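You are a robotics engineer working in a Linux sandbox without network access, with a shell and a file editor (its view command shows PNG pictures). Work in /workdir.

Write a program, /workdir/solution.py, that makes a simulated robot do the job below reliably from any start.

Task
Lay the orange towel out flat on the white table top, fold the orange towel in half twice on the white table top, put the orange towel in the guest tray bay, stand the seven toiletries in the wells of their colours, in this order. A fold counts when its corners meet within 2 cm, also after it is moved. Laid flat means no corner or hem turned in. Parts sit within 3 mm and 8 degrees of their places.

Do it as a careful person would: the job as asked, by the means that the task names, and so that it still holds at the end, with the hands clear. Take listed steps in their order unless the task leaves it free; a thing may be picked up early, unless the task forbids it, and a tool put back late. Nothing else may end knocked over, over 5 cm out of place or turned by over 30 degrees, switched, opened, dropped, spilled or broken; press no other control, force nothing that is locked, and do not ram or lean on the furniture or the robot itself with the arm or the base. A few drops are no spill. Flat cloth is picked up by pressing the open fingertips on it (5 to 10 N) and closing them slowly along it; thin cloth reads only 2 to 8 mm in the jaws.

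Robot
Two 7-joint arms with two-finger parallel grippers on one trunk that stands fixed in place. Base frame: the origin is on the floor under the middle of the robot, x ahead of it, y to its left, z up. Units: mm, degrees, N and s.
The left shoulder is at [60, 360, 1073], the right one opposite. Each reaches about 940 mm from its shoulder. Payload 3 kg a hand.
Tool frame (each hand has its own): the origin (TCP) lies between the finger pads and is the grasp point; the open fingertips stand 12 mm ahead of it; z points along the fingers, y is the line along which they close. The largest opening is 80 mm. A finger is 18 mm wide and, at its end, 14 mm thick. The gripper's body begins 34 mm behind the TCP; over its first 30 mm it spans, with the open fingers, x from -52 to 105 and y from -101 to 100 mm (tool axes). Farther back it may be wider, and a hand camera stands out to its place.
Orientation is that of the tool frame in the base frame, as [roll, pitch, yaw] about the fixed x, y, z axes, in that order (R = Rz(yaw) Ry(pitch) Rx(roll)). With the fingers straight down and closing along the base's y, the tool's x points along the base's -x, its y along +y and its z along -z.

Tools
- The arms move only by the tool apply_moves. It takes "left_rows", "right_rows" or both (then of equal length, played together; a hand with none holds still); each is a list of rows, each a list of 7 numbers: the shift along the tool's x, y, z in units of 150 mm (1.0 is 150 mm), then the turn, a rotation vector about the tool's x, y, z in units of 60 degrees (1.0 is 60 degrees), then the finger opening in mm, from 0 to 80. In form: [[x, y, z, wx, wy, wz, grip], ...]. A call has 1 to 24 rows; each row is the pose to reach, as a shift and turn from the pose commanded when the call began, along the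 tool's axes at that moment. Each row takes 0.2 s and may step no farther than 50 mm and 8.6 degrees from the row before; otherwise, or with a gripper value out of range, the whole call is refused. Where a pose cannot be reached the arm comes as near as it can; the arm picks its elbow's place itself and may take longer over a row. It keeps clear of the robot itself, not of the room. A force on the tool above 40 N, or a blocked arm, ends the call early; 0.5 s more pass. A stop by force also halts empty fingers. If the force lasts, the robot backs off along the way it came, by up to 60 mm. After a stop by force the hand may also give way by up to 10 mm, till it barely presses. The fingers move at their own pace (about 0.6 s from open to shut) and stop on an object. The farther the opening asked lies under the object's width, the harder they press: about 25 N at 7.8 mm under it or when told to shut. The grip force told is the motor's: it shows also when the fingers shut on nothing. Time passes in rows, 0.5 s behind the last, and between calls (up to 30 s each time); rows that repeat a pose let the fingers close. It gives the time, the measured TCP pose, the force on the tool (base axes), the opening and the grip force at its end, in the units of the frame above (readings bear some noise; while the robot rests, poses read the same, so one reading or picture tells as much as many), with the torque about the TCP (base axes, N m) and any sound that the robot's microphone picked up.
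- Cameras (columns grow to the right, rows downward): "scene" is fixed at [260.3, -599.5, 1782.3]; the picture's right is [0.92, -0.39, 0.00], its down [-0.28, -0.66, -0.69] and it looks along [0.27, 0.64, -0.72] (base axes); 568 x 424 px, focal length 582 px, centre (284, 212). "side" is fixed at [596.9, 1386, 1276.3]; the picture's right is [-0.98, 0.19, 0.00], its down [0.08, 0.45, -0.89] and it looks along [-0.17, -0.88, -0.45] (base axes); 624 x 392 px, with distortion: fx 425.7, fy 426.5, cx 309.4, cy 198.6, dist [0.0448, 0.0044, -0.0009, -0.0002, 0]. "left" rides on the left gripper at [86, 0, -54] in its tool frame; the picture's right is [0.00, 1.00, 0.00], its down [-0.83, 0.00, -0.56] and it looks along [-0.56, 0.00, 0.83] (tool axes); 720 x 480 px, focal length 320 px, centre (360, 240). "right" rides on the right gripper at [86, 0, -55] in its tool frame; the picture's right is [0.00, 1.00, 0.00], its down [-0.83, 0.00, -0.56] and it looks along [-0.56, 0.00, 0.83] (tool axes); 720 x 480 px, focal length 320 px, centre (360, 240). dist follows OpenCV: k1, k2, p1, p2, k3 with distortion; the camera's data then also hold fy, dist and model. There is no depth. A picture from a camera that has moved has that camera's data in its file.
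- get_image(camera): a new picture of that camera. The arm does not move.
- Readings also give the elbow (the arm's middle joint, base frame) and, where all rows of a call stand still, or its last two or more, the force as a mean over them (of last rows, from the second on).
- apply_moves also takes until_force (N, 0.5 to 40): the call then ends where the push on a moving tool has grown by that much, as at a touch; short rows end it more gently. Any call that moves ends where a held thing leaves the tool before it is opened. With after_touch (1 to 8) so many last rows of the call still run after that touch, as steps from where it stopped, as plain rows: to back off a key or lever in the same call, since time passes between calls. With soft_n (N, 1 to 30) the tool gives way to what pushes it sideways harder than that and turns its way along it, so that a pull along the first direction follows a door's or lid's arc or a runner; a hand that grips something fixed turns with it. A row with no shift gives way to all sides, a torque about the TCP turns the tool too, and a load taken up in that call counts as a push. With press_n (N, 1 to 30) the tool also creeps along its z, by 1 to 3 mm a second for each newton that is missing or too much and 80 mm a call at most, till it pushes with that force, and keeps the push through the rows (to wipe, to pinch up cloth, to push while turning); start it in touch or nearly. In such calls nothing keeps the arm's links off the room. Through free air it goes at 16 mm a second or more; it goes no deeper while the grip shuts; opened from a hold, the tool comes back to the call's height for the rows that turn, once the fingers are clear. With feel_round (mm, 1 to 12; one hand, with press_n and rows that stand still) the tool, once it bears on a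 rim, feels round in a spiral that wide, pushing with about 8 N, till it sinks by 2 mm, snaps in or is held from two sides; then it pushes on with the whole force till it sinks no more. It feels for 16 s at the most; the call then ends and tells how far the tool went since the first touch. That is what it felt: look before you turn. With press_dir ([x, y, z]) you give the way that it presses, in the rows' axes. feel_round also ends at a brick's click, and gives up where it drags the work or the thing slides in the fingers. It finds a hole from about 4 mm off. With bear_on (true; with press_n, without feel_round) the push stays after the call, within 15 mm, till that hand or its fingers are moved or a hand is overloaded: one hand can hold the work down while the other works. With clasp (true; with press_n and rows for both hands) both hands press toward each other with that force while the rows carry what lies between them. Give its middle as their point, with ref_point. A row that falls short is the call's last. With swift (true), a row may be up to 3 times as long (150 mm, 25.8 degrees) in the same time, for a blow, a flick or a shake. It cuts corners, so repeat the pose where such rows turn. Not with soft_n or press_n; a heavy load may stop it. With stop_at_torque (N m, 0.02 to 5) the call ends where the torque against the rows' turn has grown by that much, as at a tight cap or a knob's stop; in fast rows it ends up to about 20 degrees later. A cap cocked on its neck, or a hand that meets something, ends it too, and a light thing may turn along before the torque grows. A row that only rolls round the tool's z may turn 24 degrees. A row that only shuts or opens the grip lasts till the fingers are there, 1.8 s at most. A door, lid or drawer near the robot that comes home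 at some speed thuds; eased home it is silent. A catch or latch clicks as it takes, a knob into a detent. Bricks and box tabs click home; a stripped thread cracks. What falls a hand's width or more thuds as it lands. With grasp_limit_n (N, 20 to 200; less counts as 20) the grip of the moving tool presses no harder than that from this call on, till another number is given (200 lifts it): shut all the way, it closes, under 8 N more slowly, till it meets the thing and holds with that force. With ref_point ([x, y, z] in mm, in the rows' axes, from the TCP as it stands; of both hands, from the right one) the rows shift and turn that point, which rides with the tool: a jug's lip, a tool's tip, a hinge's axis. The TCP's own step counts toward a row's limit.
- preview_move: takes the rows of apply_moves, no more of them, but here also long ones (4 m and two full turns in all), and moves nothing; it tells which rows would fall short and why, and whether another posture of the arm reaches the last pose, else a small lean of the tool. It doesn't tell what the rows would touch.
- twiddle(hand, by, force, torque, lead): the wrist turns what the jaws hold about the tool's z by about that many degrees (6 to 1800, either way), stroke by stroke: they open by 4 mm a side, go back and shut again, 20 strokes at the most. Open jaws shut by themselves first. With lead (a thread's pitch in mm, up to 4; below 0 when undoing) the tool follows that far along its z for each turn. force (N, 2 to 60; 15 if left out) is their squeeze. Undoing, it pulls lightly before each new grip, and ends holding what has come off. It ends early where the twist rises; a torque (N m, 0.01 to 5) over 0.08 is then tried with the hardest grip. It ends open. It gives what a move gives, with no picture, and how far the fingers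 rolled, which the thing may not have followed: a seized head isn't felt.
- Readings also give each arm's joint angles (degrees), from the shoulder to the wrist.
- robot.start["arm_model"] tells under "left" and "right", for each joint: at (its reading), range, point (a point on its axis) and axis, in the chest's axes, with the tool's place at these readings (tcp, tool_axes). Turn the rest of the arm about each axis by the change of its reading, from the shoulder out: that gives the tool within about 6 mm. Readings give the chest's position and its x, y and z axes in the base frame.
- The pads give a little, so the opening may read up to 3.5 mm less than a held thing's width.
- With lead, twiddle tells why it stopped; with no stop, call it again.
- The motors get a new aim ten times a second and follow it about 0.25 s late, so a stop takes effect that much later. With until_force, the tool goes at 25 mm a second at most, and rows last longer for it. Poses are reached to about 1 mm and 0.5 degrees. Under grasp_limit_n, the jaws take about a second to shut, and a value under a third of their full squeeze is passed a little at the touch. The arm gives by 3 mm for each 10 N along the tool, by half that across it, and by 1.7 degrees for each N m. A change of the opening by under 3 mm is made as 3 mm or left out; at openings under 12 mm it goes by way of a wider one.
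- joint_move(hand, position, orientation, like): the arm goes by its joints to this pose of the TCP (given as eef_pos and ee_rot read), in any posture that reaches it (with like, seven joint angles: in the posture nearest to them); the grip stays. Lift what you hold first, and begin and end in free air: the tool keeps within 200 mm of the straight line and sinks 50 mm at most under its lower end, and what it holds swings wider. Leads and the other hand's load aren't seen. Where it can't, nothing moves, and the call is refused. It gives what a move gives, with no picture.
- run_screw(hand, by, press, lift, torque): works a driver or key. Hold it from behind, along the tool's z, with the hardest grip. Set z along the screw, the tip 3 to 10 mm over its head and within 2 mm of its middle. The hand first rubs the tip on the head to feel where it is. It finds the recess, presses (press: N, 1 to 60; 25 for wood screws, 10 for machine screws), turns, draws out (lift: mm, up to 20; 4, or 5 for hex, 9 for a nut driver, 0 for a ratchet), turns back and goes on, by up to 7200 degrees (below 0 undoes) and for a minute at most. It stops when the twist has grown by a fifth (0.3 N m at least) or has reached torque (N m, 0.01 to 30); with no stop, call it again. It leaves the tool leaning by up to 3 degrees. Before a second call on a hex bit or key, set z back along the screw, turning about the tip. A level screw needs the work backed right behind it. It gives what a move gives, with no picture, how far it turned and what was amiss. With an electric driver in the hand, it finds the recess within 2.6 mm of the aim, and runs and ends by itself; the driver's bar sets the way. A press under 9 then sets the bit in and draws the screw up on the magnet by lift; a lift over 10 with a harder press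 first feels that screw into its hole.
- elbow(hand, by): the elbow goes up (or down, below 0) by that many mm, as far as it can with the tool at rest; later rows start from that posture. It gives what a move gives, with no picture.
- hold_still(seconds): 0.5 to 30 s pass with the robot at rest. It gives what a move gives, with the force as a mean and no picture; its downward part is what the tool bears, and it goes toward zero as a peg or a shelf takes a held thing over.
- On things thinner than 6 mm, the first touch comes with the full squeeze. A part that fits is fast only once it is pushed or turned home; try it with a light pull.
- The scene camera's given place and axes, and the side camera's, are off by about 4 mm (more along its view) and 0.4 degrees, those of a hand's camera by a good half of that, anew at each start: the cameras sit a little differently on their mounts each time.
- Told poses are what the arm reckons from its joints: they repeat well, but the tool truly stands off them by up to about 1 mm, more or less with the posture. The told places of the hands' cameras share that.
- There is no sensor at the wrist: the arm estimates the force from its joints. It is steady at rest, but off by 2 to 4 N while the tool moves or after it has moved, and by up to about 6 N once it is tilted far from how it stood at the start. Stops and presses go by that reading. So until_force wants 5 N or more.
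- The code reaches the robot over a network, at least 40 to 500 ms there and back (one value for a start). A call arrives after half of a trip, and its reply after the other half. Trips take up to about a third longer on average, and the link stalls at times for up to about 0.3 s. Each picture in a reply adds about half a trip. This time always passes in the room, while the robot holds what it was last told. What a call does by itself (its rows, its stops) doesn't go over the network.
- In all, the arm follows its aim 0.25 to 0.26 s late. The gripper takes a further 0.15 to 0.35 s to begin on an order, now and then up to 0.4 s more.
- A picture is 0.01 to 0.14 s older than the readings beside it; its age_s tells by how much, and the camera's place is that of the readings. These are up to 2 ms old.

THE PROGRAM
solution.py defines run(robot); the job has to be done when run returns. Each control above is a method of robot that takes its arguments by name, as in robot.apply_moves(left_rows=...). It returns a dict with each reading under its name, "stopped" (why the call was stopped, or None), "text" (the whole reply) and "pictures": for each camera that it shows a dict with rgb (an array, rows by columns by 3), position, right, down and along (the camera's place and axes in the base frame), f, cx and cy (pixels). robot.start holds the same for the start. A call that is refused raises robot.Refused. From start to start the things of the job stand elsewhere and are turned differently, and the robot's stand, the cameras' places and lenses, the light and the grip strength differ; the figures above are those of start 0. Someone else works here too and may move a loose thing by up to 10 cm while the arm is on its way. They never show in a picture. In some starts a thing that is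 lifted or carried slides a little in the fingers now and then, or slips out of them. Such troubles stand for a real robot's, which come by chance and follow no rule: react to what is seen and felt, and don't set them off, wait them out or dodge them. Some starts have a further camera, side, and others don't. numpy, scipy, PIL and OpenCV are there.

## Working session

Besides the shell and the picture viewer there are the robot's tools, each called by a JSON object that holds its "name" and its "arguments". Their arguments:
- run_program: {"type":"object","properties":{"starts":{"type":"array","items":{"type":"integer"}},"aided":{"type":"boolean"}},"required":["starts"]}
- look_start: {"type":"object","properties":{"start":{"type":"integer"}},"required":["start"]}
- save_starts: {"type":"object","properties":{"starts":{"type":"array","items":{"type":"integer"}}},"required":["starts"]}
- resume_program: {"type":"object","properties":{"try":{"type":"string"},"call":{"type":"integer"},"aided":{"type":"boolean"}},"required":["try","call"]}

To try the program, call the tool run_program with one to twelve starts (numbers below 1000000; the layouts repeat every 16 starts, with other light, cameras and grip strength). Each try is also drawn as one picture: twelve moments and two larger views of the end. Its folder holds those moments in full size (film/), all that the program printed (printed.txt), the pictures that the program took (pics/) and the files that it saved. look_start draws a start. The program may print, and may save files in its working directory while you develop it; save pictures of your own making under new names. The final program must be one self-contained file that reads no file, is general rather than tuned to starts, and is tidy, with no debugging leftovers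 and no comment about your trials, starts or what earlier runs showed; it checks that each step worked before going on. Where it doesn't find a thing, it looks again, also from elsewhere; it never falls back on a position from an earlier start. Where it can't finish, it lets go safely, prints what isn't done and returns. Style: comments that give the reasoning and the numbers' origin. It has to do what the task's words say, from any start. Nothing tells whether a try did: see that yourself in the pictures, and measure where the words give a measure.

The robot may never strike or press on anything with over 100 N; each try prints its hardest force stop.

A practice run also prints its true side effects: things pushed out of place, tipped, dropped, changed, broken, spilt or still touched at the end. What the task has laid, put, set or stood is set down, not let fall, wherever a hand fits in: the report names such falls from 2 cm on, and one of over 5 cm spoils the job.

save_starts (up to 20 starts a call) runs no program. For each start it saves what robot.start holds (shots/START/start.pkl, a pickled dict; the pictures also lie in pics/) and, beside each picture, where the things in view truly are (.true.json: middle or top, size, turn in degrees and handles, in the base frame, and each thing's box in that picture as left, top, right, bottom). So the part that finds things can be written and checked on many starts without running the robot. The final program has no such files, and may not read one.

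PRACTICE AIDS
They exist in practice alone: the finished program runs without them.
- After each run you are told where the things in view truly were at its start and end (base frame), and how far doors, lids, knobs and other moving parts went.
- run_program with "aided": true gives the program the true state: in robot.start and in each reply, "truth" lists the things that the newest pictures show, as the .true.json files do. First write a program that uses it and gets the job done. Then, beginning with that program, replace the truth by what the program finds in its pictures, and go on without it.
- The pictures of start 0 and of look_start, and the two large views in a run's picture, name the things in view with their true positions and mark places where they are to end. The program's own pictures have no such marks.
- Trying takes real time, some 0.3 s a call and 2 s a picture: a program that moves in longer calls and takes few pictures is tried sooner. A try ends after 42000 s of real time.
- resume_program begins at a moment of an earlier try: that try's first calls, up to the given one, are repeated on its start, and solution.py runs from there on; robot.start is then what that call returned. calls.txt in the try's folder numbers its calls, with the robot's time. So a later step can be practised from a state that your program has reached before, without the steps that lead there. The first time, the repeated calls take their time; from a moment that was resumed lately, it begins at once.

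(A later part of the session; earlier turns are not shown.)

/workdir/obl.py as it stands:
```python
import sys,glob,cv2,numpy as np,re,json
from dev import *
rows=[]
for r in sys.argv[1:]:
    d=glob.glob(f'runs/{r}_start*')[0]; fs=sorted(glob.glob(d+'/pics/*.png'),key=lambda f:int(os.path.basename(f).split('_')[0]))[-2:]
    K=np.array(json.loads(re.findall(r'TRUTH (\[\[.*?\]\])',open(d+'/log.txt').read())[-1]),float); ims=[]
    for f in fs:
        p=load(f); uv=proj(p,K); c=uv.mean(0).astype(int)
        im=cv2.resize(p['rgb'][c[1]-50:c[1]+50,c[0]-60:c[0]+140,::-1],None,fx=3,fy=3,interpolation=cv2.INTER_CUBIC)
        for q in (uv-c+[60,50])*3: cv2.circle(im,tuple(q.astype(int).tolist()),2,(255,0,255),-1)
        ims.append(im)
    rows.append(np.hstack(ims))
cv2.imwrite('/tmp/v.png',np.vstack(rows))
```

{"name": "resume_program", "arguments": {"try": "059_start126", "call": 114, "aided": true}}

```text
start 126: the program ran to its end; ended at 317 s after 20 calls; force stops 0; side effects: none; picture: runs/081_start126/film.png
truly, at the start (base frame, mm): orange towel middle [461.0, 124.0, 762.0], its own corners [[398.0, 102.0, 743.0], [449.0, 6.0, 746.0], [574.0, 244.0, 744.0], [373.0, 146.0, 753.0]], 26% lying open; white table top top [565.0, -10.0, 740.0], turned -90.0 degrees; guest tray bay top [440.0, -268.0, 746.0], turned -90.0 degrees; green shampoo miniature middle [760.0, -66.0, 782.0], turned 88.0 degrees; yellow conditioner miniature middle [741.0, -126.0, 782.0], turned 91.0 degrees; blue shower gel miniature middle [643.0, -218.0, 777.0], turned 143.0 degrees; pink body lotion miniature middle [821.0, -288.0, 777.0], turned 35.0 degrees; purple bath foam miniature middle [754.0, -478.0, 785.0], turned 65.0 degrees; white hand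 wash miniature middle [696.0, -399.0, 779.0], turned -58.0 degrees; red face cream pot middle [679.0, -484.0, 765.0], turned 37.0 degrees; hand towel middle [832.0, -56.0, 965.0], its own corners [[837.0, -196.0, 828.0], [844.0, 84.0, 835.0], [824.0, 76.0, 853.0], [824.0, -194.0, 859.0]], 8% lying open; bamboo guest tray middle [440.0, -300.0, 753.0], turned -90.0 degrees
truly, at the end (base frame, mm): orange towel middle [453.0, -266.0, 760.0], its own corners [[568.0, -209.0, 752.0], [555.0, -209.0, 749.0], [572.0, -206.0, 779.0], [573.0, -211.0, 756.0]], 26% lying open; white table top top [565.0, -10.0, 740.0], turned -90.0 degrees; guest tray bay top [440.0, -268.0, 746.0], turned -90.0 degrees; green shampoo miniature middle [760.0, -66.0, 782.0], turned 88.0 degrees; yellow conditioner miniature middle [741.0, -126.0, 782.0], turned 91.0 degrees; blue shower gel miniature middle [714.0, -249.0, 777.0], turned 133.0 degrees; pink body lotion miniature middle [821.0, -288.0, 777.0], turned 35.0 degrees; purple bath foam miniature middle [754.0, -478.0, 785.0], turned 65.0 degrees; white hand wash miniature middle [696.0, -399.0, 779.0], turned -58.0 degrees; red face cream pot middle [679.0, -484.0, 765.0], turned 37.0 degrees; bamboo guest tray middle [440.0, -300.0, 753.0], turned -90.0 degrees; hand towel middle [832.0, -56.0, 965.0], its own corners [[837.0, -196.0, 828.0], [844.0, 84.0, 835.0], [824.0, 76.0, 853.0], [824.0, -194.0, 859.0]], 8% lying open; folded pyjama top middle [487.0, 743.0, 771.0], turned -89.0 degrees; folded pyjama top middle [490.0, 747.0, 750.0], turned -91.0 degrees
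fold2 (+2 -1)(-3 +6)(-1 -1) =9; gap 12.6; bay (+0 +13)(-2 +18)(+3 +17) =18;
```

```bash
cd /workdir; grep -h "apart" runs/08[01]_start*/log.txt | head -4 | cut -c1-140
```

```text
   over rim [-20.  -6.] width 126.79 apart 8.4 [ 607.5 -258.2] [ 614. -262.]
    raise Trouble('the corners have come apart')
<run_path>.Trouble: the corners have come apart
   over rim [-16.8 -12. ] width 150.24 apart 7.07 [ 568.2 -208.6] [ 573.9 -216.5]
```

```bash
cd /workdir && sed -i 's/\[-2:\]$/[-1:]/; s/rows.append(np.hstack(ims))/rows.append(ims[0])/; s/np.vstack(rows))/np.vstack([np.hstack((rows+[rows[0]*0])[i:i+2]) for i in range(0,len(rows),2)]))/' obl.py && python3 obl.py 080 081
```

```text
(no output)
```

View /tmp/v.png

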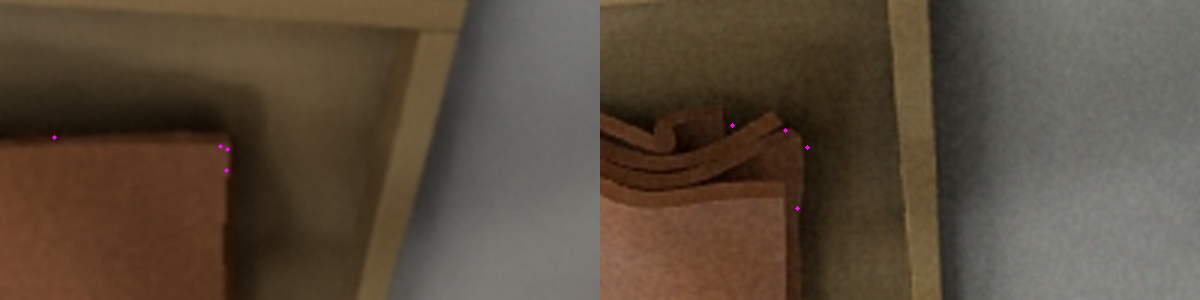

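```bash
cd /workdir && wc -l p/*.py && cat p/f_towel.py
```

```text
   350 p/a_arms.py
   397 p/b_see.py
   196 p/c_room.py
    67 p/d_outline.py
   489 p/e_bottles.py
   555 p/f_towel.py
     8 p/t_bottles.py
    45 p/t_carry.py
    39 p/t_dev.py
    10 p/t_flat.py
    15 p/t_fold2.py
    21 p/t_full.py
    34 p/t_knock.py
     8 p/t_lying.py
    19 p/t_probe.py
    16 p/t_rel.py
    19 p/t_survey.py
    21 p/t_towel.py
  2309 total

# ---------------------------------------------------------------- laying out and folding the towel

LEAST_GAP = 2.3     # one layer reads about 4 between the fingers; under this they hold nothing
FOUR_LAYERS = 10.6  # four layers read 11 to 13, three read 8 to 10
INSET = 22.         # of a pinch from its corner, so that a whole finger's width is on the cloth with some to spare
HEM_SPAN = LENGTH - 2 * INSET - 3           # between two pinches on a long hem that is straight but not taut
HEM_TURNS = (0, -10, 15, 30, 45, 65, 90)    # of a pinch away from square to its hem, if the wrist needs that

# How an end of the folded towel is scooped up: `offset` from the side that has the towel's own corners, `bite` from
# the end (deep enough for a layer that ends short), the stack's height under a fingertip, and how far both
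# fingers are pushed down. The arm gives by 3 for 10 N, the most with which cloth is to be pressed.
Scoop = collections.namedtuple('Scoop', 'layers offset bite step push')
STRIP, PACKET = Scoop(2, 55, 42, 5.5, 3), Scoop(4, 53, 60, 12.5, 3.5)


def directions(corners):
    """Unit vectors along the towel, to the left, and across it, away from the robot."""
    along = unit(corners[2] + corners[3] - corners[0] - corners[1])
    return along, -normal(along)


class Folder:
    """Lays the towel out, folds it and puts it in the bay.

    The heap is opened step by step. Dragged by one corner, the towel becomes a kite, which shows the
    opposite corner or a long hem. Hung from its diagonal and laid down, it always has a long hem on
    top. Hung from a long hem and laid down, it is flat, or will be after a second pass.
    """

    def __init__(self, room, stocker):
        self.room, self.arms, self.stocker = room, room.arms, stocker
        self.centre = np.array([room.near + 210, room.tray.outline()[:, 1].max() + 310])     # where to look for it
        self.used = []          # places where a pinch failed, or where the fingers last let go

    # ---- looking

    def look(self, hand='left', height=430, layers=1):
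        """The outline of the whole towel from straight above; the slight pitch keeps the fingers out of the way."""
        room, outline = self.room, None
        for shift in ((0, 0), (0, 0), (0, 0), (0, -250), (150, 250), (0, -600)):
            spot = self.centre + (0 if outline else np.array(shift))
            hand = hand if spot[1] > -120 else 'right'
            with contextlib.suppress(Trouble):
                outline = Outline(self.arms.look(hand, spot, height, 8), room, TABLE + LAYER * layers)
                self.centre, height = outline.centre, min(height + 50, 520)
                if outline.whole and norm(outline.centre - spot) < 110:
                    break
        if outline is None:
            raise Trouble('the towel was not found')
        # A heap is up to 85 high, and its height goes with how little of the table it covers.
        room.cloth = raised(outline.points[::401], TABLE + np.clip(24 / (outline.area * layers), 20, 85))
        show(outline)
        return outline

    def find_corners(self, picture, expected, layers=1):
        """Where these corners are in a close picture; None if one of them is missing."""
        outline = Outline(picture, self.room, TABLE + LAYER * layers)
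        show(outline, expected)
        points = [corner.point for corner in outline.corners if abs(corner.angle - 90) < 30]
        found = np.array([min(points, key=lambda point: norm(point - place), default=place + 99) for place in expected])
        log('   corner', expected, found - expected)
        return found if np.linalg.norm(found - expected, axis=1).max() < 32 else None

    def confirm(self, picture, expected, layers=1):
        found = self.find_corners(picture, expected, layers)
        if found is None:
            raise Trouble('the towel is not where it was')
        return found

    def find_end(self, picture, end, inward, layers):
        """The two corners of an end of the folded towel, from a close picture.

        The layers seldom end exactly together, so lines are fitted to the outermost of them.
        """
        outline = Outline(picture, self.room, TABLE + LAYER * layers)
        frame = np.array([unit(end[1] - end[0]), inward])
        u, v = np.linalg.solve(frame.T, (outline.contour - end.mean(0)).T)
        hem = (np.abs(u) < 50) & (np.abs(v) < 35)
        if hem.sum() > 90:
            line = np.polyfit(u[hem], v[hem], 1)
            sides = u[np.abs(v - line[1] - 24) < 16]
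            if abs(np.ptp(sides) - WIDTH / 2) < 25:
                found = end.mean(0) + [[u, np.polyval(line, u)] for u in (sides.min(), sides.max())] @ frame
                show(outline, found)
                log('   end', found.round().tolist(), (found - end).round().tolist())
                return found
        raise Trouble('the towel is not where it was')

    @staticmethod
    def rectangle(outline, width, length, slack, skew):
        """The outline's corners, anticlockwise from the near right one, if it is a rectangle of this size.

        A turned-in corner would be blunt or double, and a turned-in hem would make the sides short.
        """
        points = np.array([corner.point for corner in outline.corners
                           if abs(corner.angle - 90) < skew and corner.bend < skew / 4])
        if len(points) != 4:
            return None
        points = np.roll(points, -np.argmin(points.sum(1)), axis=0)
        sides = np.linalg.norm(np.roll(points, -1, axis=0) - points, axis=1)
        log('   sides', sides, 'area', outline.area)
        spare = outline.area * WIDTH * LENGTH - width * length
        return points if np.abs(sides - [width, length] * 2).max() < slack and abs(spare) < slack * length else None

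    # ---- the place of work

    def clear_site(self):
        """Chooses where to lay the towel out: within both arms' reach, and with the fewest bottles to move aside."""
        room = self.room

        def in_the_way(site):
            return [name for name, (foot, _) in room.loose.items() if room.crowds(foot[:2], site)]

        def cost(site):
            far_right = stretch('right', pitched([*site + [WIDTH - 12, INSET], TABLE + 15], 90, 0, 0))
            near_left = stretch('left', pitched([*site + [12, LENGTH - INSET], TABLE + 15], -90, 0, 0))
            return (max(far_right - 695, 0) + 8 * max(262 - near_left, 0) + 30 * len(in_the_way(site))
                    + norm(site - [room.near + 65, room.left - 85 - LENGTH]) / 20)

        room.site = min(grid(room.near + np.arange(35, 200, 10), np.arange(
            room.tray.outline()[:, 1].max() + 35, room.left - 35 - LENGTH, 10), 0)[..., :2].reshape(-1, 2), key=cost)
        log('site', room.site, in_the_way(room.site))
        for _ in range(6):
            if not in_the_way(room.site):
                return
            try:
                if self.stocker.shift(in_the_way(room.site)):
                    continue
            except Trouble as trouble:
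                log('TROUBLE', trouble)
                self.stocker.recover()
            room.scan()

    # ---- pinching

    def pinch_pose(self, hand, corner, hem, inward, turns=(0,)):
        """(cost, pose) for a pinch across the hem that runs from a corner, or turned by one of `turns`.

        One finger lands on the cloth and the other just outside it, where it pushes the hem up. This is
        surer than a pinch on the cloth alone, over which the fingers may slide.
        """
        room, best, opening = self.room, (np.inf, None), 50
        across = normal(hem) * np.sign(normal(hem) @ inward)
        point, obstacles = corner + INSET * hem + (opening / 2 - 13) * across, room.obstacles(cloth=False)
        if point[0] < room.near + 18 or point[1] > room.left - 18:
            return best
        for turn, pitch in itertools.product(turns, (0, -10, 8, -20, -30, -40)):
            cost = abs(wrap(2 * turn)) / 16 + abs(turn) / 60 + abs(pitch) / 8
            yaw = wrap(bearing(hem) + turn * np.sign(normal(hem) @ inward), middle_yaw(hand, point))
            if cost >= best[0] or abs(yaw - middle_yaw(hand, point)) > 145:
                continue
            pose = pitched([*point, room.floor(point) + .5 + LAYER], yaw, pitch, opening)
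            pose[:3] -= TIP * axes(pose)[:, 2] - FINGER_WIDTH / 2 * abs(np.sin(np.radians(pitch))) * UP
            if all(in_reach(hand, lifted(pose, by)) for by in (0, 25)):
                space = room.clearance(pose, obstacles)
                if space > 5:
                    best = min(best, (cost + max(20 - space, 0) / 4, pose), key=CHEAPEST)
        return best

    def corner_pinch(self, hand, corner, turns):
        options = (self.pinch_pose(hand, corner.point, hem, corner.inward, turns) for hem in corner.sides)
        return min(options, key=CHEAPEST)

    def hover(self, poses):
        """Brings the hands over these poses, at travel height."""
        arms, ways = self.arms, {}
        for hand, pose in poses.items():
            if len(poses) == 1:
                arms.make_room(hand, pose)
            arms.unwind(hand)
            over = lifted(pose, TRAVEL - pose[2])
            over[4:6] = over[4:6] if in_reach(hand, over) else least_lean(hand, over)
            ways[hand] = arms.withdrawn(hand) + [over, over]
        arms.move(ways)
        for hand in poses:
            arms.sync(hand)

    def pinch(self, poses):
        """Presses the fingertips on the cloth and closes them slowly along it, one hand after the other."""
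        arms = self.arms
        self.used += [pose[:2] for pose in poses.values()]
        arms.move({hand: [lifted(pose, by) for by in (70, 35, 20, 14)] for hand, pose in poses.items()})
        for hand, pose in poses.items():
            closing = [dict(grip=grip) for grip in (*np.linspace(pose[6], 13, 5)[1:], 0, 0)]
            # The way ends 1 over the bare table, on which pressed fingers would judder.
            if arms.go(hand, lifted(pose, -2.5), step=4, until_force=6) or arms.measured(hand)[2] > pose[2] - 1.4:
                arms.go(hand, {}, {}, {}, press_n=7)
                arms.go(hand, *closing, press_n=7)
            else:       # astride a narrow tip
                arms.go(hand, *closing)
            if arms.gap(hand) < LEAST_GAP:
                raise Trouble('the fingers missed the towel')

    def check_hold(self, *hands, layers=1):
        if any(self.arms.gap(hand) < LEAST_GAP * layers for hand in hands):
            raise Trouble('the towel slipped from the fingers')

    def let_go(self, *hands, opening=25):
        """Opens a little, so that the fingers don't push the cloth about, and draws them out upward."""
        poses = {hand: self.arms.pose[hand] for hand in hands}
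        self.used = [pose[:2] for pose in poses.values()]
        self.arms.move({hand: [lifted(pose, by, opening) for by in (0, 25, 85)] for hand, pose in poses.items()})

    def worn(self, point):
        return any(norm(point - place) < 60 for place in self.used)

    def recover(self):
        """Lets the towel down onto the table if it is still held."""
        arms, used = self.arms, self.used
        holding = [hand for hand in HANDS if arms.pose[hand][6] < 10]
        if holding:
            with contextlib.suppress(Trouble):
                arms.move({hand: [dict(xy=np.minimum(arms.pose[hand][:2], [np.inf, self.room.left - 70]),
                                       z=min(arms.pose[hand][2], TABLE + 45))] for hand in holding}, 30)
            self.let_go(*holding)
            self.used += used

    # ---- laying out

    def lay(self, span, way):
        """Hangs the towel between both hands and lays it down, away from the robot (way 1) or toward it (-1).

        The free edge touches down at the site's side, and the hands then sink as fast as they advance.
        """
        site = self.room.site
        start, middle = site[0] + WIDTH * (way < 0), min(site[1] + LENGTH / 2, self.room.left - span / 2 - 65)

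        def sweep(marks, step):
            self.arms.move({hand: [dict(xy=(start + way * x, middle + SIDE[hand] * span / 2), z=TABLE + z,
                                        yaw=-90 * SIDE[hand]) for x, z in marks] for hand in HANDS}, step)

        # Some 280 of the towel's width hang under the pinches; the first sweep lifts that clear of the table.
        self.arms.move({hand: [dict(z=TABLE + 60)] for hand in HANDS})
        sweep([(120, 190), (-10, 320), (-40, 305)], 45)
        sweep([(-35, 282), (10, 255), (245, 50), (270, 35)], 30)
        self.let_go(*HANDS)
        self.centre = site + [WIDTH / 2, LENGTH / 2]

    def spread(self, outline):
        """Lays the towel out from a long hem, if one can be seen and taken at both ends."""
        best = np.inf, None, None
        for left, right in itertools.permutations(outline.corners, 2):
            length, along = norm(left.point - right.point), unit(left.point - right.point)
            if not 425 < length < 515 or along[1] < .3:
                continue
            edge, inward, poses = outline.edge(right.point, left.point), left.inward + right.inward, {}
            cost = 40 * (1 - edge) + abs(length - LENGTH) / 8
            for hand, corner in zip(HANDS, (left, right)):
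                effort, poses[hand] = self.pinch_pose(hand, corner.point, -SIDE[hand] * along, inward, HEM_TURNS)
                cost += effort + corner.bend + abs(corner.angle - 90) / 10 + 5 * self.worn(corner.point)
            log('   pair', left.point, right.point, 'edge', edge, 'cost', cost)
            if edge > .8 and cost < best[0]:
                best = cost, poses, np.sign(normal(along) @ inward)     # laid the way it lay, the hem falls flat
        _, poses, way = best
        if poses:
            self.hover(poses)
            self.pinch(poses)
            self.lay(min(HEM_SPAN, norm((poses['left'] - poses['right'])[:2]) + 25), way)
        return bool(poses)

    def drag_out(self, outline):
        """Lifts the towel by the corner that stands out most, and drags it along the table into a kite."""
        arms, room = self.arms, self.room
        options = [(np.inf, None)]
        for corner in outline.corners:
            effort, pose = self.corner_pinch('left', corner, (0, 20, 45, 180))
            cost = 4 * effort + 2 * corner.bend + 40 * self.worn(corner.point) - norm(corner.point - outline.centre)
            options.append((cost, pose))
        pose = min(options, key=CHEAPEST)[1]
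        if pose is None:
            raise Trouble('no corner of the towel can be taken')
        self.hover({'left': pose})
< truncated lines 294-315 >
...    and kite.edge(corner.point, head) > .8)
            if is_hem:
                cost, pose = self.pinch_pose('right', corner.point, along, corner.inward, HEM_TURNS)
                span, way = HEM_SPAN, np.sign(normal(along) @ corner.inward)
            else:
                cost, pose = self.corner_pinch('right', corner, (0, 20, 45))
                cost, span, way = cost + 6 + max(520 - length, 0) / 8, 490, -1
            cost += corner.bend + abs(corner.angle - 90) / 5
            log('   kite', corner.point, length, is_hem, cost)
            options.append((cost, pose, min(span, length + 5), way))
        _, pose, *how = min(options, key=CHEAPEST)
        if pose is None:
            raise Trouble('the kite shows no second corner')
        self.hover({'right': pose})
        self.pinch({'right': pose})
        self.lay(*how)

    def shake_out(self, outline):
        """Undoes folds: takes the top layer alone, lets the rest fall away from it, and lays it all on the site."""
        arms, site = self.arms, self.room.site
        hand = 'left' if outline.centre[1] > site[1] + 60 else 'right'
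        depth = ndimage.distance_transform_edt(outline.mask)[outline.mask]
        spots = outline.points[depth > min(42, depth.max() - 5)][::97]
        # A folded towel has its own corners at its far side, toward the site's right edge.
        for spot in sorted(spots, key=lambda spot: .3 * abs(spot[1] - site[1]) - spot[0] + 100 * self.worn(spot)):
            pose = min((self.pinch_pose(hand, spot - INSET * hem - 12 * normal(hem), hem, normal(hem), (0, 180))
                        for hem in np.eye(2)), key=CHEAPEST)[1]
            if pose is not None:
                break
        else:
            raise Trouble('the towel cannot be reached')
        self.hover({hand: pose})
        self.pinch({hand: pose})
        start, self.centre = site + [70, 60], site + [140, 170]
        arms.go(hand, dict(z=TABLE + 250), dict(xy=(start[0], pose[1]), z=TABLE + 600, yaw=0), *[dict(xy=start)] * 4)
        self.check_hold(hand)
        arms.go(hand, dict(xy=site + [210, 280], z=TABLE + 50))
        self.let_go(hand)

    def lay_flat(self, folded):
        """Looks and improves till the towel is flat; returns its corners. Passes that gain nothing mean a fold."""
        widest, vain = (1, 2) if folded else (0, 0)       # the most it has covered, and the passes since
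        for attempt in range(14):
            try:
                outline = self.look()
                corners = self.rectangle(outline, WIDTH, LENGTH, 12, 13 + attempt / 2)
                if corners is not None and self.near_pinches(corners):
                    log('FLAT', SPY[0].truth.get('orange towel', {}).get('lies_open'))
                    return corners
                widest, vain = (outline.area, 0) if outline.area > widest + .03 else (widest, vain + 1)
                if vain > 2 and outline.area < .7:
                    self.shake_out(outline)
                    widest = 0
                elif not self.spread(outline):
                    self.open_kite(self.drag_out(outline))
            except Trouble as trouble:
                log('TROUBLE', trouble)
                self.recover()
        raise Trouble('the towel could not be laid flat')

    # ---- folding

    def near_pinches(self, corners):
        """The poses in which the hands take the flat towel's near corners, if it lies well for folding."""
        along, across = directions(corners)
        poses = {hand: self.pinch_pose(hand, corner, -SIDE[hand] * along, across)[1]
                 for hand, corner in zip(HANDS, corners[[3, 0]])}
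        if abs(along[0]) < .2 and all(pose is not None for pose in poses.values()):
            return poses
        return None

    def fold_lengthwise(self, corners):
        """Both hands take the near corners over to the far ones. Returns the strip's corners."""
        arms, poses = self.arms, self.near_pinches(corners)
        along, across = directions(corners)
        self.hover(poses)
        for hand, corner in zip(HANDS, corners[[3, 0]]):
            poses[hand][:2] += self.confirm(arms.picture(hand), [corner])[0] - corner
        self.pinch(poses)
        goals = corners[[2, 1]] - 19 * across       # the pinches draw the towel toward them by this much

        def sweep(marks, step):
            # The hem hangs slack by 8, so that it doesn't spring when let go. This layer will have the shorter way
            # round the second fold, by about 10; setting it 5 to the right shares that between its two ends.
            line = unit(goals[0] - goals[1])
            ends = {hand: goals.mean(0) + ((HEM_SPAN - 8) / 2 * SIDE[hand] - 5) * line for hand in HANDS}
            arms.move({hand: [dict(xy=ends[hand] + short * normal(line), z=TABLE + z, yaw=poses[hand][3])
                              for short, z in marks] for hand in HANDS}, step)
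            self.check_hold(*HANDS)

        # The arc stays within the half width, so that the lying half is not pulled along.
        sweep([(270, 45), (200, 110), (140, 130), (140, 130)], 30)
        goals = np.array([self.confirm(arms.picture(hand), [goal])[0] for hand, goal in zip(HANDS, goals)])
        goals[1] += 6 * across                          # measured: the right corner lands 6 shorter than the left
        sweep([(90, 95), (44, 50), (34, 38)], 25)       # the hem falls forward by 34 when it is let go
        self.let_go(*HANDS)
        self.centre = goals.mean(0) - WIDTH / 4 * across
        return self.folded(self.look(height=380, layers=4), WIDTH / 2, LENGTH)

    @staticmethod
    def folded(outline, width, length):
        """The corners of the box round the folded towel, anticlockwise from the near right one."""
        points = cv2.boxPoints(cv2.minAreaRect(outline.contour.astype(np.float32))).astype(float)
        points = points[np.argsort(wrap(bearing((points - points.mean(0)).T)))]
        sides = np.linalg.norm(points[1:3] - points[:2], axis=1)
        fill = outline.area * WIDTH * LENGTH / sides.prod()
        log('   sides', sides, 'fill', fill)
        # A fold's bulge adds a few millimetres; corners that are 20 apart add that much to the box.
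        if np.abs(sides - [width + 8, length + 4]).max() > 22 or fill < .85:
            raise Trouble('a fold went wrong')
        return points

    @staticmethod
    def astride(tip, inward, yaw, opening, step):
        """The pose that has one fingertip at `tip`, on the cloth, and the other one beside it and lower by `step`."""
        lean = np.degrees(np.arcsin(step / (max(opening, 36) + FINGER_THICKNESS)))
        c, s = heading(lean)
        return np.array([*(tip[:2] - (TIP * s + opening / 2 * c) * inward), tip[2] + TIP * c - opening / 2 * s, yaw,
                         *(lean * inward), opening])

    def scoop(self, hand, end, inward, how):
        """Takes all the layers at an end of the folded towel.

        The inner finger holds the cloth down and stays where it is, so that the layers are not rubbed apart.
        The outer one slides along the table and pushes the hems up.
        """
        arms, opening, narrow = self.arms, how.bite + 16, 5 * how.layers

        def pose(opening):
            tip = end[1] + how.offset * unit(end[0] - end[1]) + how.bite * inward
            yaw = wrap(2 * bearing(normal(inward))) / 2
            return self.astride(raised(tip, TABLE + how.step - how.push), inward, yaw, opening, how.step)

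        self.hover({hand: pose(opening)})
        end = self.find_end(arms.picture(hand), end, inward, how.layers + 1)
        arms.go(hand, *[lifted(pose(opening), by + how.push) for by in (73, 38, 18, 10, 6, 4)])     # ever more slowly
        for _ in range(3):      # the finger may catch on the table; the hand then backs off a little and can go on
            with contextlib.suppress(Trouble):
                gap = min(arms.gap(hand), opening)
                arms.go(hand, *[lifted(pose(gap), by) for by in np.linspace(how.push + 2, 0, 4)],
                        *map(pose, np.arange(gap - 4, narrow, -4)))
                break
        arms.go(hand, *[lifted(pose(narrow), 0, 0)] * 3)
        self.check_hold(hand, layers=how.layers)

    def set_down(self, hand, tip, inward, opening, step):
        """The reverse of scooping: one finger stays on the cloth while the other one lets the hems down."""
        arms, yaw = self.arms, self.arms.pose[hand][3]
        arms.go(hand, lifted(self.astride(tip, inward, yaw, arms.gap(hand), step), 0, 0), step=20)
        grips = np.linspace(arms.gap(hand) + 8, opening, 6)
        arms.go(hand, *[self.astride(tip, inward, yaw, grip, step) for grip in grips])
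        self.let_go(hand, opening=opening)

    def fold_across(self, corners):
        """The left hand takes the strip's left end over to its right end. Returns the packet's corners."""
        arms, (along, across) = self.arms, directions(corners)
        self.scoop('left', corners[[3, 2]], -along, STRIP)
        start = arms.pose['left'][:2]
        arms.go('left', dict(xy=start - 15 * along, z=TABLE + 50), dict(xy=start - 105 * along, z=TABLE + 145), step=30)
        end = self.find_end(arms.look('right', corners[:2].mean(0), 250), corners[:2], along, 3)
        arms.go('right', dict(xy=end[0] - 320 * along, z=TABLE + 250))
        # The towel's own corners are all on the far side, so that is where the ends have to meet.
        # The hems come down about 2 short of where the finger puts them, both ways.
        goal = end[1] - (STRIP.offset - 2) * across + (STRIP.bite - 2) * along
        arc = (185, 175), (75, 115), (8, 50)        # within half the length, so that the lying half stays put
        arms.go('left', *[dict(xy=goal + short * along, z=TABLE + z) for short, z in arc], step=30)
        self.check_hold('left', layers=2)
        self.set_down('left', raised(goal, TABLE + 22), along, STRIP.bite + 16, 3)      # just over four loose layers
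        self.centre = end.mean(0) + LENGTH / 4 * along
        return self.folded(self.look('right', 300, 6), WIDTH / 2, LENGTH / 2)

    # ---- the bay

    def carry(self, corners):
        """Takes the packet by its open end, which keeps its corners together, and lays it in the bay."""
        arms, room, inward = self.arms, self.room, directions(corners)[0]
        room.find_tray()
        self.scoop('right', corners[:2], inward, PACKET)
        here = arms.pose['right'][:2]
        # The packet is 240 long, some 200 of which hang under the fingers.
        arms.go('right', dict(xy=here + 10 * inward, z=TABLE + 60, lean=15 * inward),
                dict(xy=here + 50 * inward, z=TABLE + 140, lean=10 * inward),
                dict(xy=here + 90 * inward, z=TABLE + 260), step=30)
        out = heading(room.tray.angle) * np.sign(heading(room.tray.angle)[0])
        self.centre = room.tray.point(Tray.BAY)

        def over_bay(beyond, left):
            return self.centre + beyond * out + left * normal(out)

        # The way leads along the table's near side, where no bottles stand.
        entry = over_bay(-100, -6)
        arms.go('right', dict(xy=(entry[0], here[1]), z=TABLE + 270, yaw=bearing(out) + 90), dict(xy=entry), step=30)
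        # The fold touches down just inside the bay's near end; the hand then sinks about as fast as it advances.
        # Held off its middle, the packet hangs some 30 to the left, so the hand makes up for that on its way down.
        descent = (-140, -6, 225), (-100, -6, 185), (18, 18, 95), (40, 23, 75)
        arms.go('right', *[dict(xy=over_bay(x, y), z=TABLE + z) for x, y, z in descent], step=20)
        whole = arms.gap('right') > FOUR_LAYERS
        # The corners hang some 25 under the fingers; touching down before the hems have unrolled would curl them.
        self.set_down('right', raised(over_bay(54, 23), Tray.FLOOR + 56), -out, PACKET.bite + 8, 0)
        if not whole:
            raise Trouble('a layer slipped from the fingers')
        self.check_packet()

    def check_packet(self):
        """The packet has to lie inside the bay, with its corners together."""
        outline = self.look('right', 300, 7)
        box = self.folded(outline, LENGTH / 2, WIDTH / 2)
        left, out = directions(box)
        if np.max(np.abs(self.room.tray.local(outline.contour) - Tray.BAY) - Tray.BAY_HALF) > 8:
            raise Trouble('the towel lies on the rim of the bay')
        # The crease's bulge adds 4 to the open end; a corner 20 out of line, or tucked under, changes it by over 10.
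        width = np.ptp(outline.contour[(box[2] - outline.contour) @ out < 30] @ left)
        # From above, the top layer hides those that end short. From the side, their corners show as stairs.
        side_view = self.arms.look('right', box[2] + 145 * left, 175, 42, bearing(-left))
        stairs = Outline(side_view, self.room, Tray.FLOOR + LAYER).contour
        stairs = stairs[np.argsort(np.linalg.norm(stairs - box[2], axis=1))[:110]]
        lowest, longest = (stairs[np.argmax(stairs @ way)] for way in (left + .3 * out, out + .3 * left))
        apart = norm(longest + 10 * left - lowest)      # lying higher, the longest layer seems 10 farther off
        log('   over rim', (np.abs(self.room.tray.local(outline.contour) - Tray.BAY) - Tray.BAY_HALF).max(0), 'width', width, 'apart', apart, lowest, longest)
        if abs(width - WIDTH / 2 - 4) > 10 or apart > 17:
            raise Trouble('the corners have come apart')

    def run(self):
        """A fold can't be mended, so after any mishap the towel is laid out anew."""
        for attempt in range(5):
            try:
                self.look()
                self.clear_site()
                self.carry(self.fold_across(self.fold_lengthwise(self.lay_flat(folded=attempt > 0))))
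                self.room.site, self.room.bay_top = None, Tray.FLOOR + 6 * LAYER
                return
            except Trouble as trouble:
                print(f'Starting the towel over, since {trouble}.')
                log('TROUBLE', trouble)
                self.recover()
        raise Trouble('the towel is not lying folded in the bay')


# ---------------------------------------------------------------- the job

def run(robot):
    room = Room(Arms(robot))
    stocker = Stocker(room)
    try:
        room.survey()
        # The toiletries don't depend on the towel, so they are seen to even if it had to be given up.
        for worker in (Folder(room, stocker), stocker):
            try:
                worker.run()
            except Trouble as trouble:
                print(f'Not done: {trouble}.')
                with contextlib.suppress(Trouble):
                    worker.recover()
    except Trouble as trouble:
        print(f'Nothing is done: {trouble}.')
    if stocker.bottle:      # parking opens the hand, high over the table
        with contextlib.suppress(Trouble):
            stocker.set_down(here=True)
    for hand in HANDS:
        with contextlib.suppress(Trouble):
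            room.arms.park(hand)
```

```bash
cd /workdir && cat final.sh && ./final.sh && wc solution.py && cat p/t_full.py && cat st.py
```

```text
#!/bin/bash
# the final build: the parts without their logging lines
cd /workdir; cat p/a_arms.py p/b_see.py p/c_room.py p/d_outline.py p/e_bottles.py p/f_towel.py | python3 -c "
import sys,re
s=''.join(l for l in sys.stdin if not re.match(r'\s*(log|show)\(',l))
s=re.sub(r'\n+(\n# ------)',r'\n\n\1',s)
s=re.sub(r'except Trouble as trouble:\n((?:(?!.*\btrouble\b).*\n){2})',r'except Trouble:\n\1',s)
open('${1:-solution.py}','w').write(s)"
python3 lint.py ${1:-solution.py}; python3 -c "import ast;ast.parse(open('${1:-solution.py}').read())"; awk 'length>120{print FNR": "length": "$0}' ${1:-solution.py}; grep -n "SPY\|P\[" ${1:-solution.py}
unused half in finger_boxes
unused last in plan
unused i in plan
unused rest in move
unused share in mount
unused masks in find
unused i in find
unused foot in edges
unused top in edges
unused x in survey
unused y in survey
unused height in survey
unused run in __init__
unused obstacles in holds
unused harms in choose
unused points in find_corners
unused across in near_pinches
unused along in fold_lengthwise
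unused line in sweep
unused ends in sweep
once Exception
738:        score = self.match(picture, feet, UP[None], .7, (0, 2)) * (1 - wooden)
  2033  14264 112194 solution.py
def spread_of(tag):
    T = SPY[0].truth.get('orange towel')
    if T is None: return log('STAGE', tag, SPY[0].n)
    K = np.array(T['own_corners'], float)
    d = np.linalg.norm(K[:, None, :2] - K[None, :, :2], axis=-1); d = np.sort(d[np.triu_indices(4, 1)]).round().astype(int).tolist()
    log('RESULT', tag, SPY[0].n, 0, T['lies_open'] if tag == 'flat' else d[:2] if tag == 'fold1' else d[-1], K.astype(int).tolist())
def hook(name, tag):
    f = getattr(Folder, name)
    def g(*a, **k):
        try: r = f(*a, **k)
        except Trouble:
            spread_of('bay' if tag == 'bay' else 'fail'); raise
        spread_of(tag); return r
    setattr(Folder, name, g)
for name, tag in (('lay_flat', 'flat'), ('fold_lengthwise', 'fold1'), ('fold_across', 'fold2'), ('carry', 'bay')): hook(name, tag)
final_run = run
def run(robot):
    SPY[0] = Spy(robot)
    try: final_run(SPY[0])
    except Exception as e:
        log(traceback.format_exc()); print('CRASH', repr(e))
import sys,re,glob,json,numpy as np
# st.py run... : corner offsets per stage, layers ordered L1..L4
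for run in sys.argv[1:]:
  for d in sorted(glob.glob(f'runs/{run}_start*')):
   whole=open(d+'/log.txt').read()
   cuts=[m.start() for m in re.finditer(r'^RESULT flat',whole,re.M)] or [0]
   for a,b in zip(cuts,cuts[1:]+[len(whole)]):
    R={}; txt=whole[a:b]
    for m in re.finditer(r'^RESULT (\w+) (\d+) (\d+) (.*?) (\[\[.*\]\])',txt,re.M): R.setdefault(m[1],(np.array(json.loads(m[5]),float),m[2],m[3]))
    o=d[5:].replace('_start','/')+' '
    if 'flat' in R: o+=f"flat@{R['flat'][1]} "
    if 'fold1' in R:
        K=R['fold1'][0]; i=np.argsort(K[:,1]); r=sorted(i[:2],key=lambda j:K[j,2]); l=sorted(i[2:],key=lambda j:K[j,2])
        if 'flat' in R:
            F=R['flat'][0]; r=sorted(r,key=lambda j:-F[j,0]); l=sorted(l,key=lambda j:-F[j,0])
        L=[r[0],r[1],l[1],l[0]]
        f=lambda v:'(%+d %+d)'%tuple(v)
        o+=f"f1@{R['fold1'][1]} R{f((K[L[1]]-K[L[0]])[:2])} L{f((K[L[2]]-K[L[3]])[:2])}"
        for tag in ('fold2','bay','drag','fail'):
            if tag in R:
                K=R[tag][0][L]; D=(K-K[0])[1:,:2]; sp=np.linalg.norm(K[:,None,:2]-K[None,:,:2],axis=-1).max()
                D=np.c_[D[:,1],D[:,0]] if K[0,1]<R['fold1'][0][:,1].min()-100 else np.c_[D[:,0],-D[:,1]]
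                o+=f" | {tag}@{R[tag][1]} {''.join(map(f,D)) } ={sp:.0f}"
    g=re.findall(r'gap (1?\d\.\d) ',txt[txt.find('RESULT fold2'):]) if 'bay' in R else []
    print(re.sub(r'@\d+','',o) if len(sys.argv)>2 else o, 'gap',*(g[:1]+g[-1:]))
   print('     ', *[t[:60] for t in re.findall(r'(?:Trouble:|TROUBLE) (.*)',whole)], sep=' / ') if re.search('Trouble:|TROUBLE',whole) else 0
```

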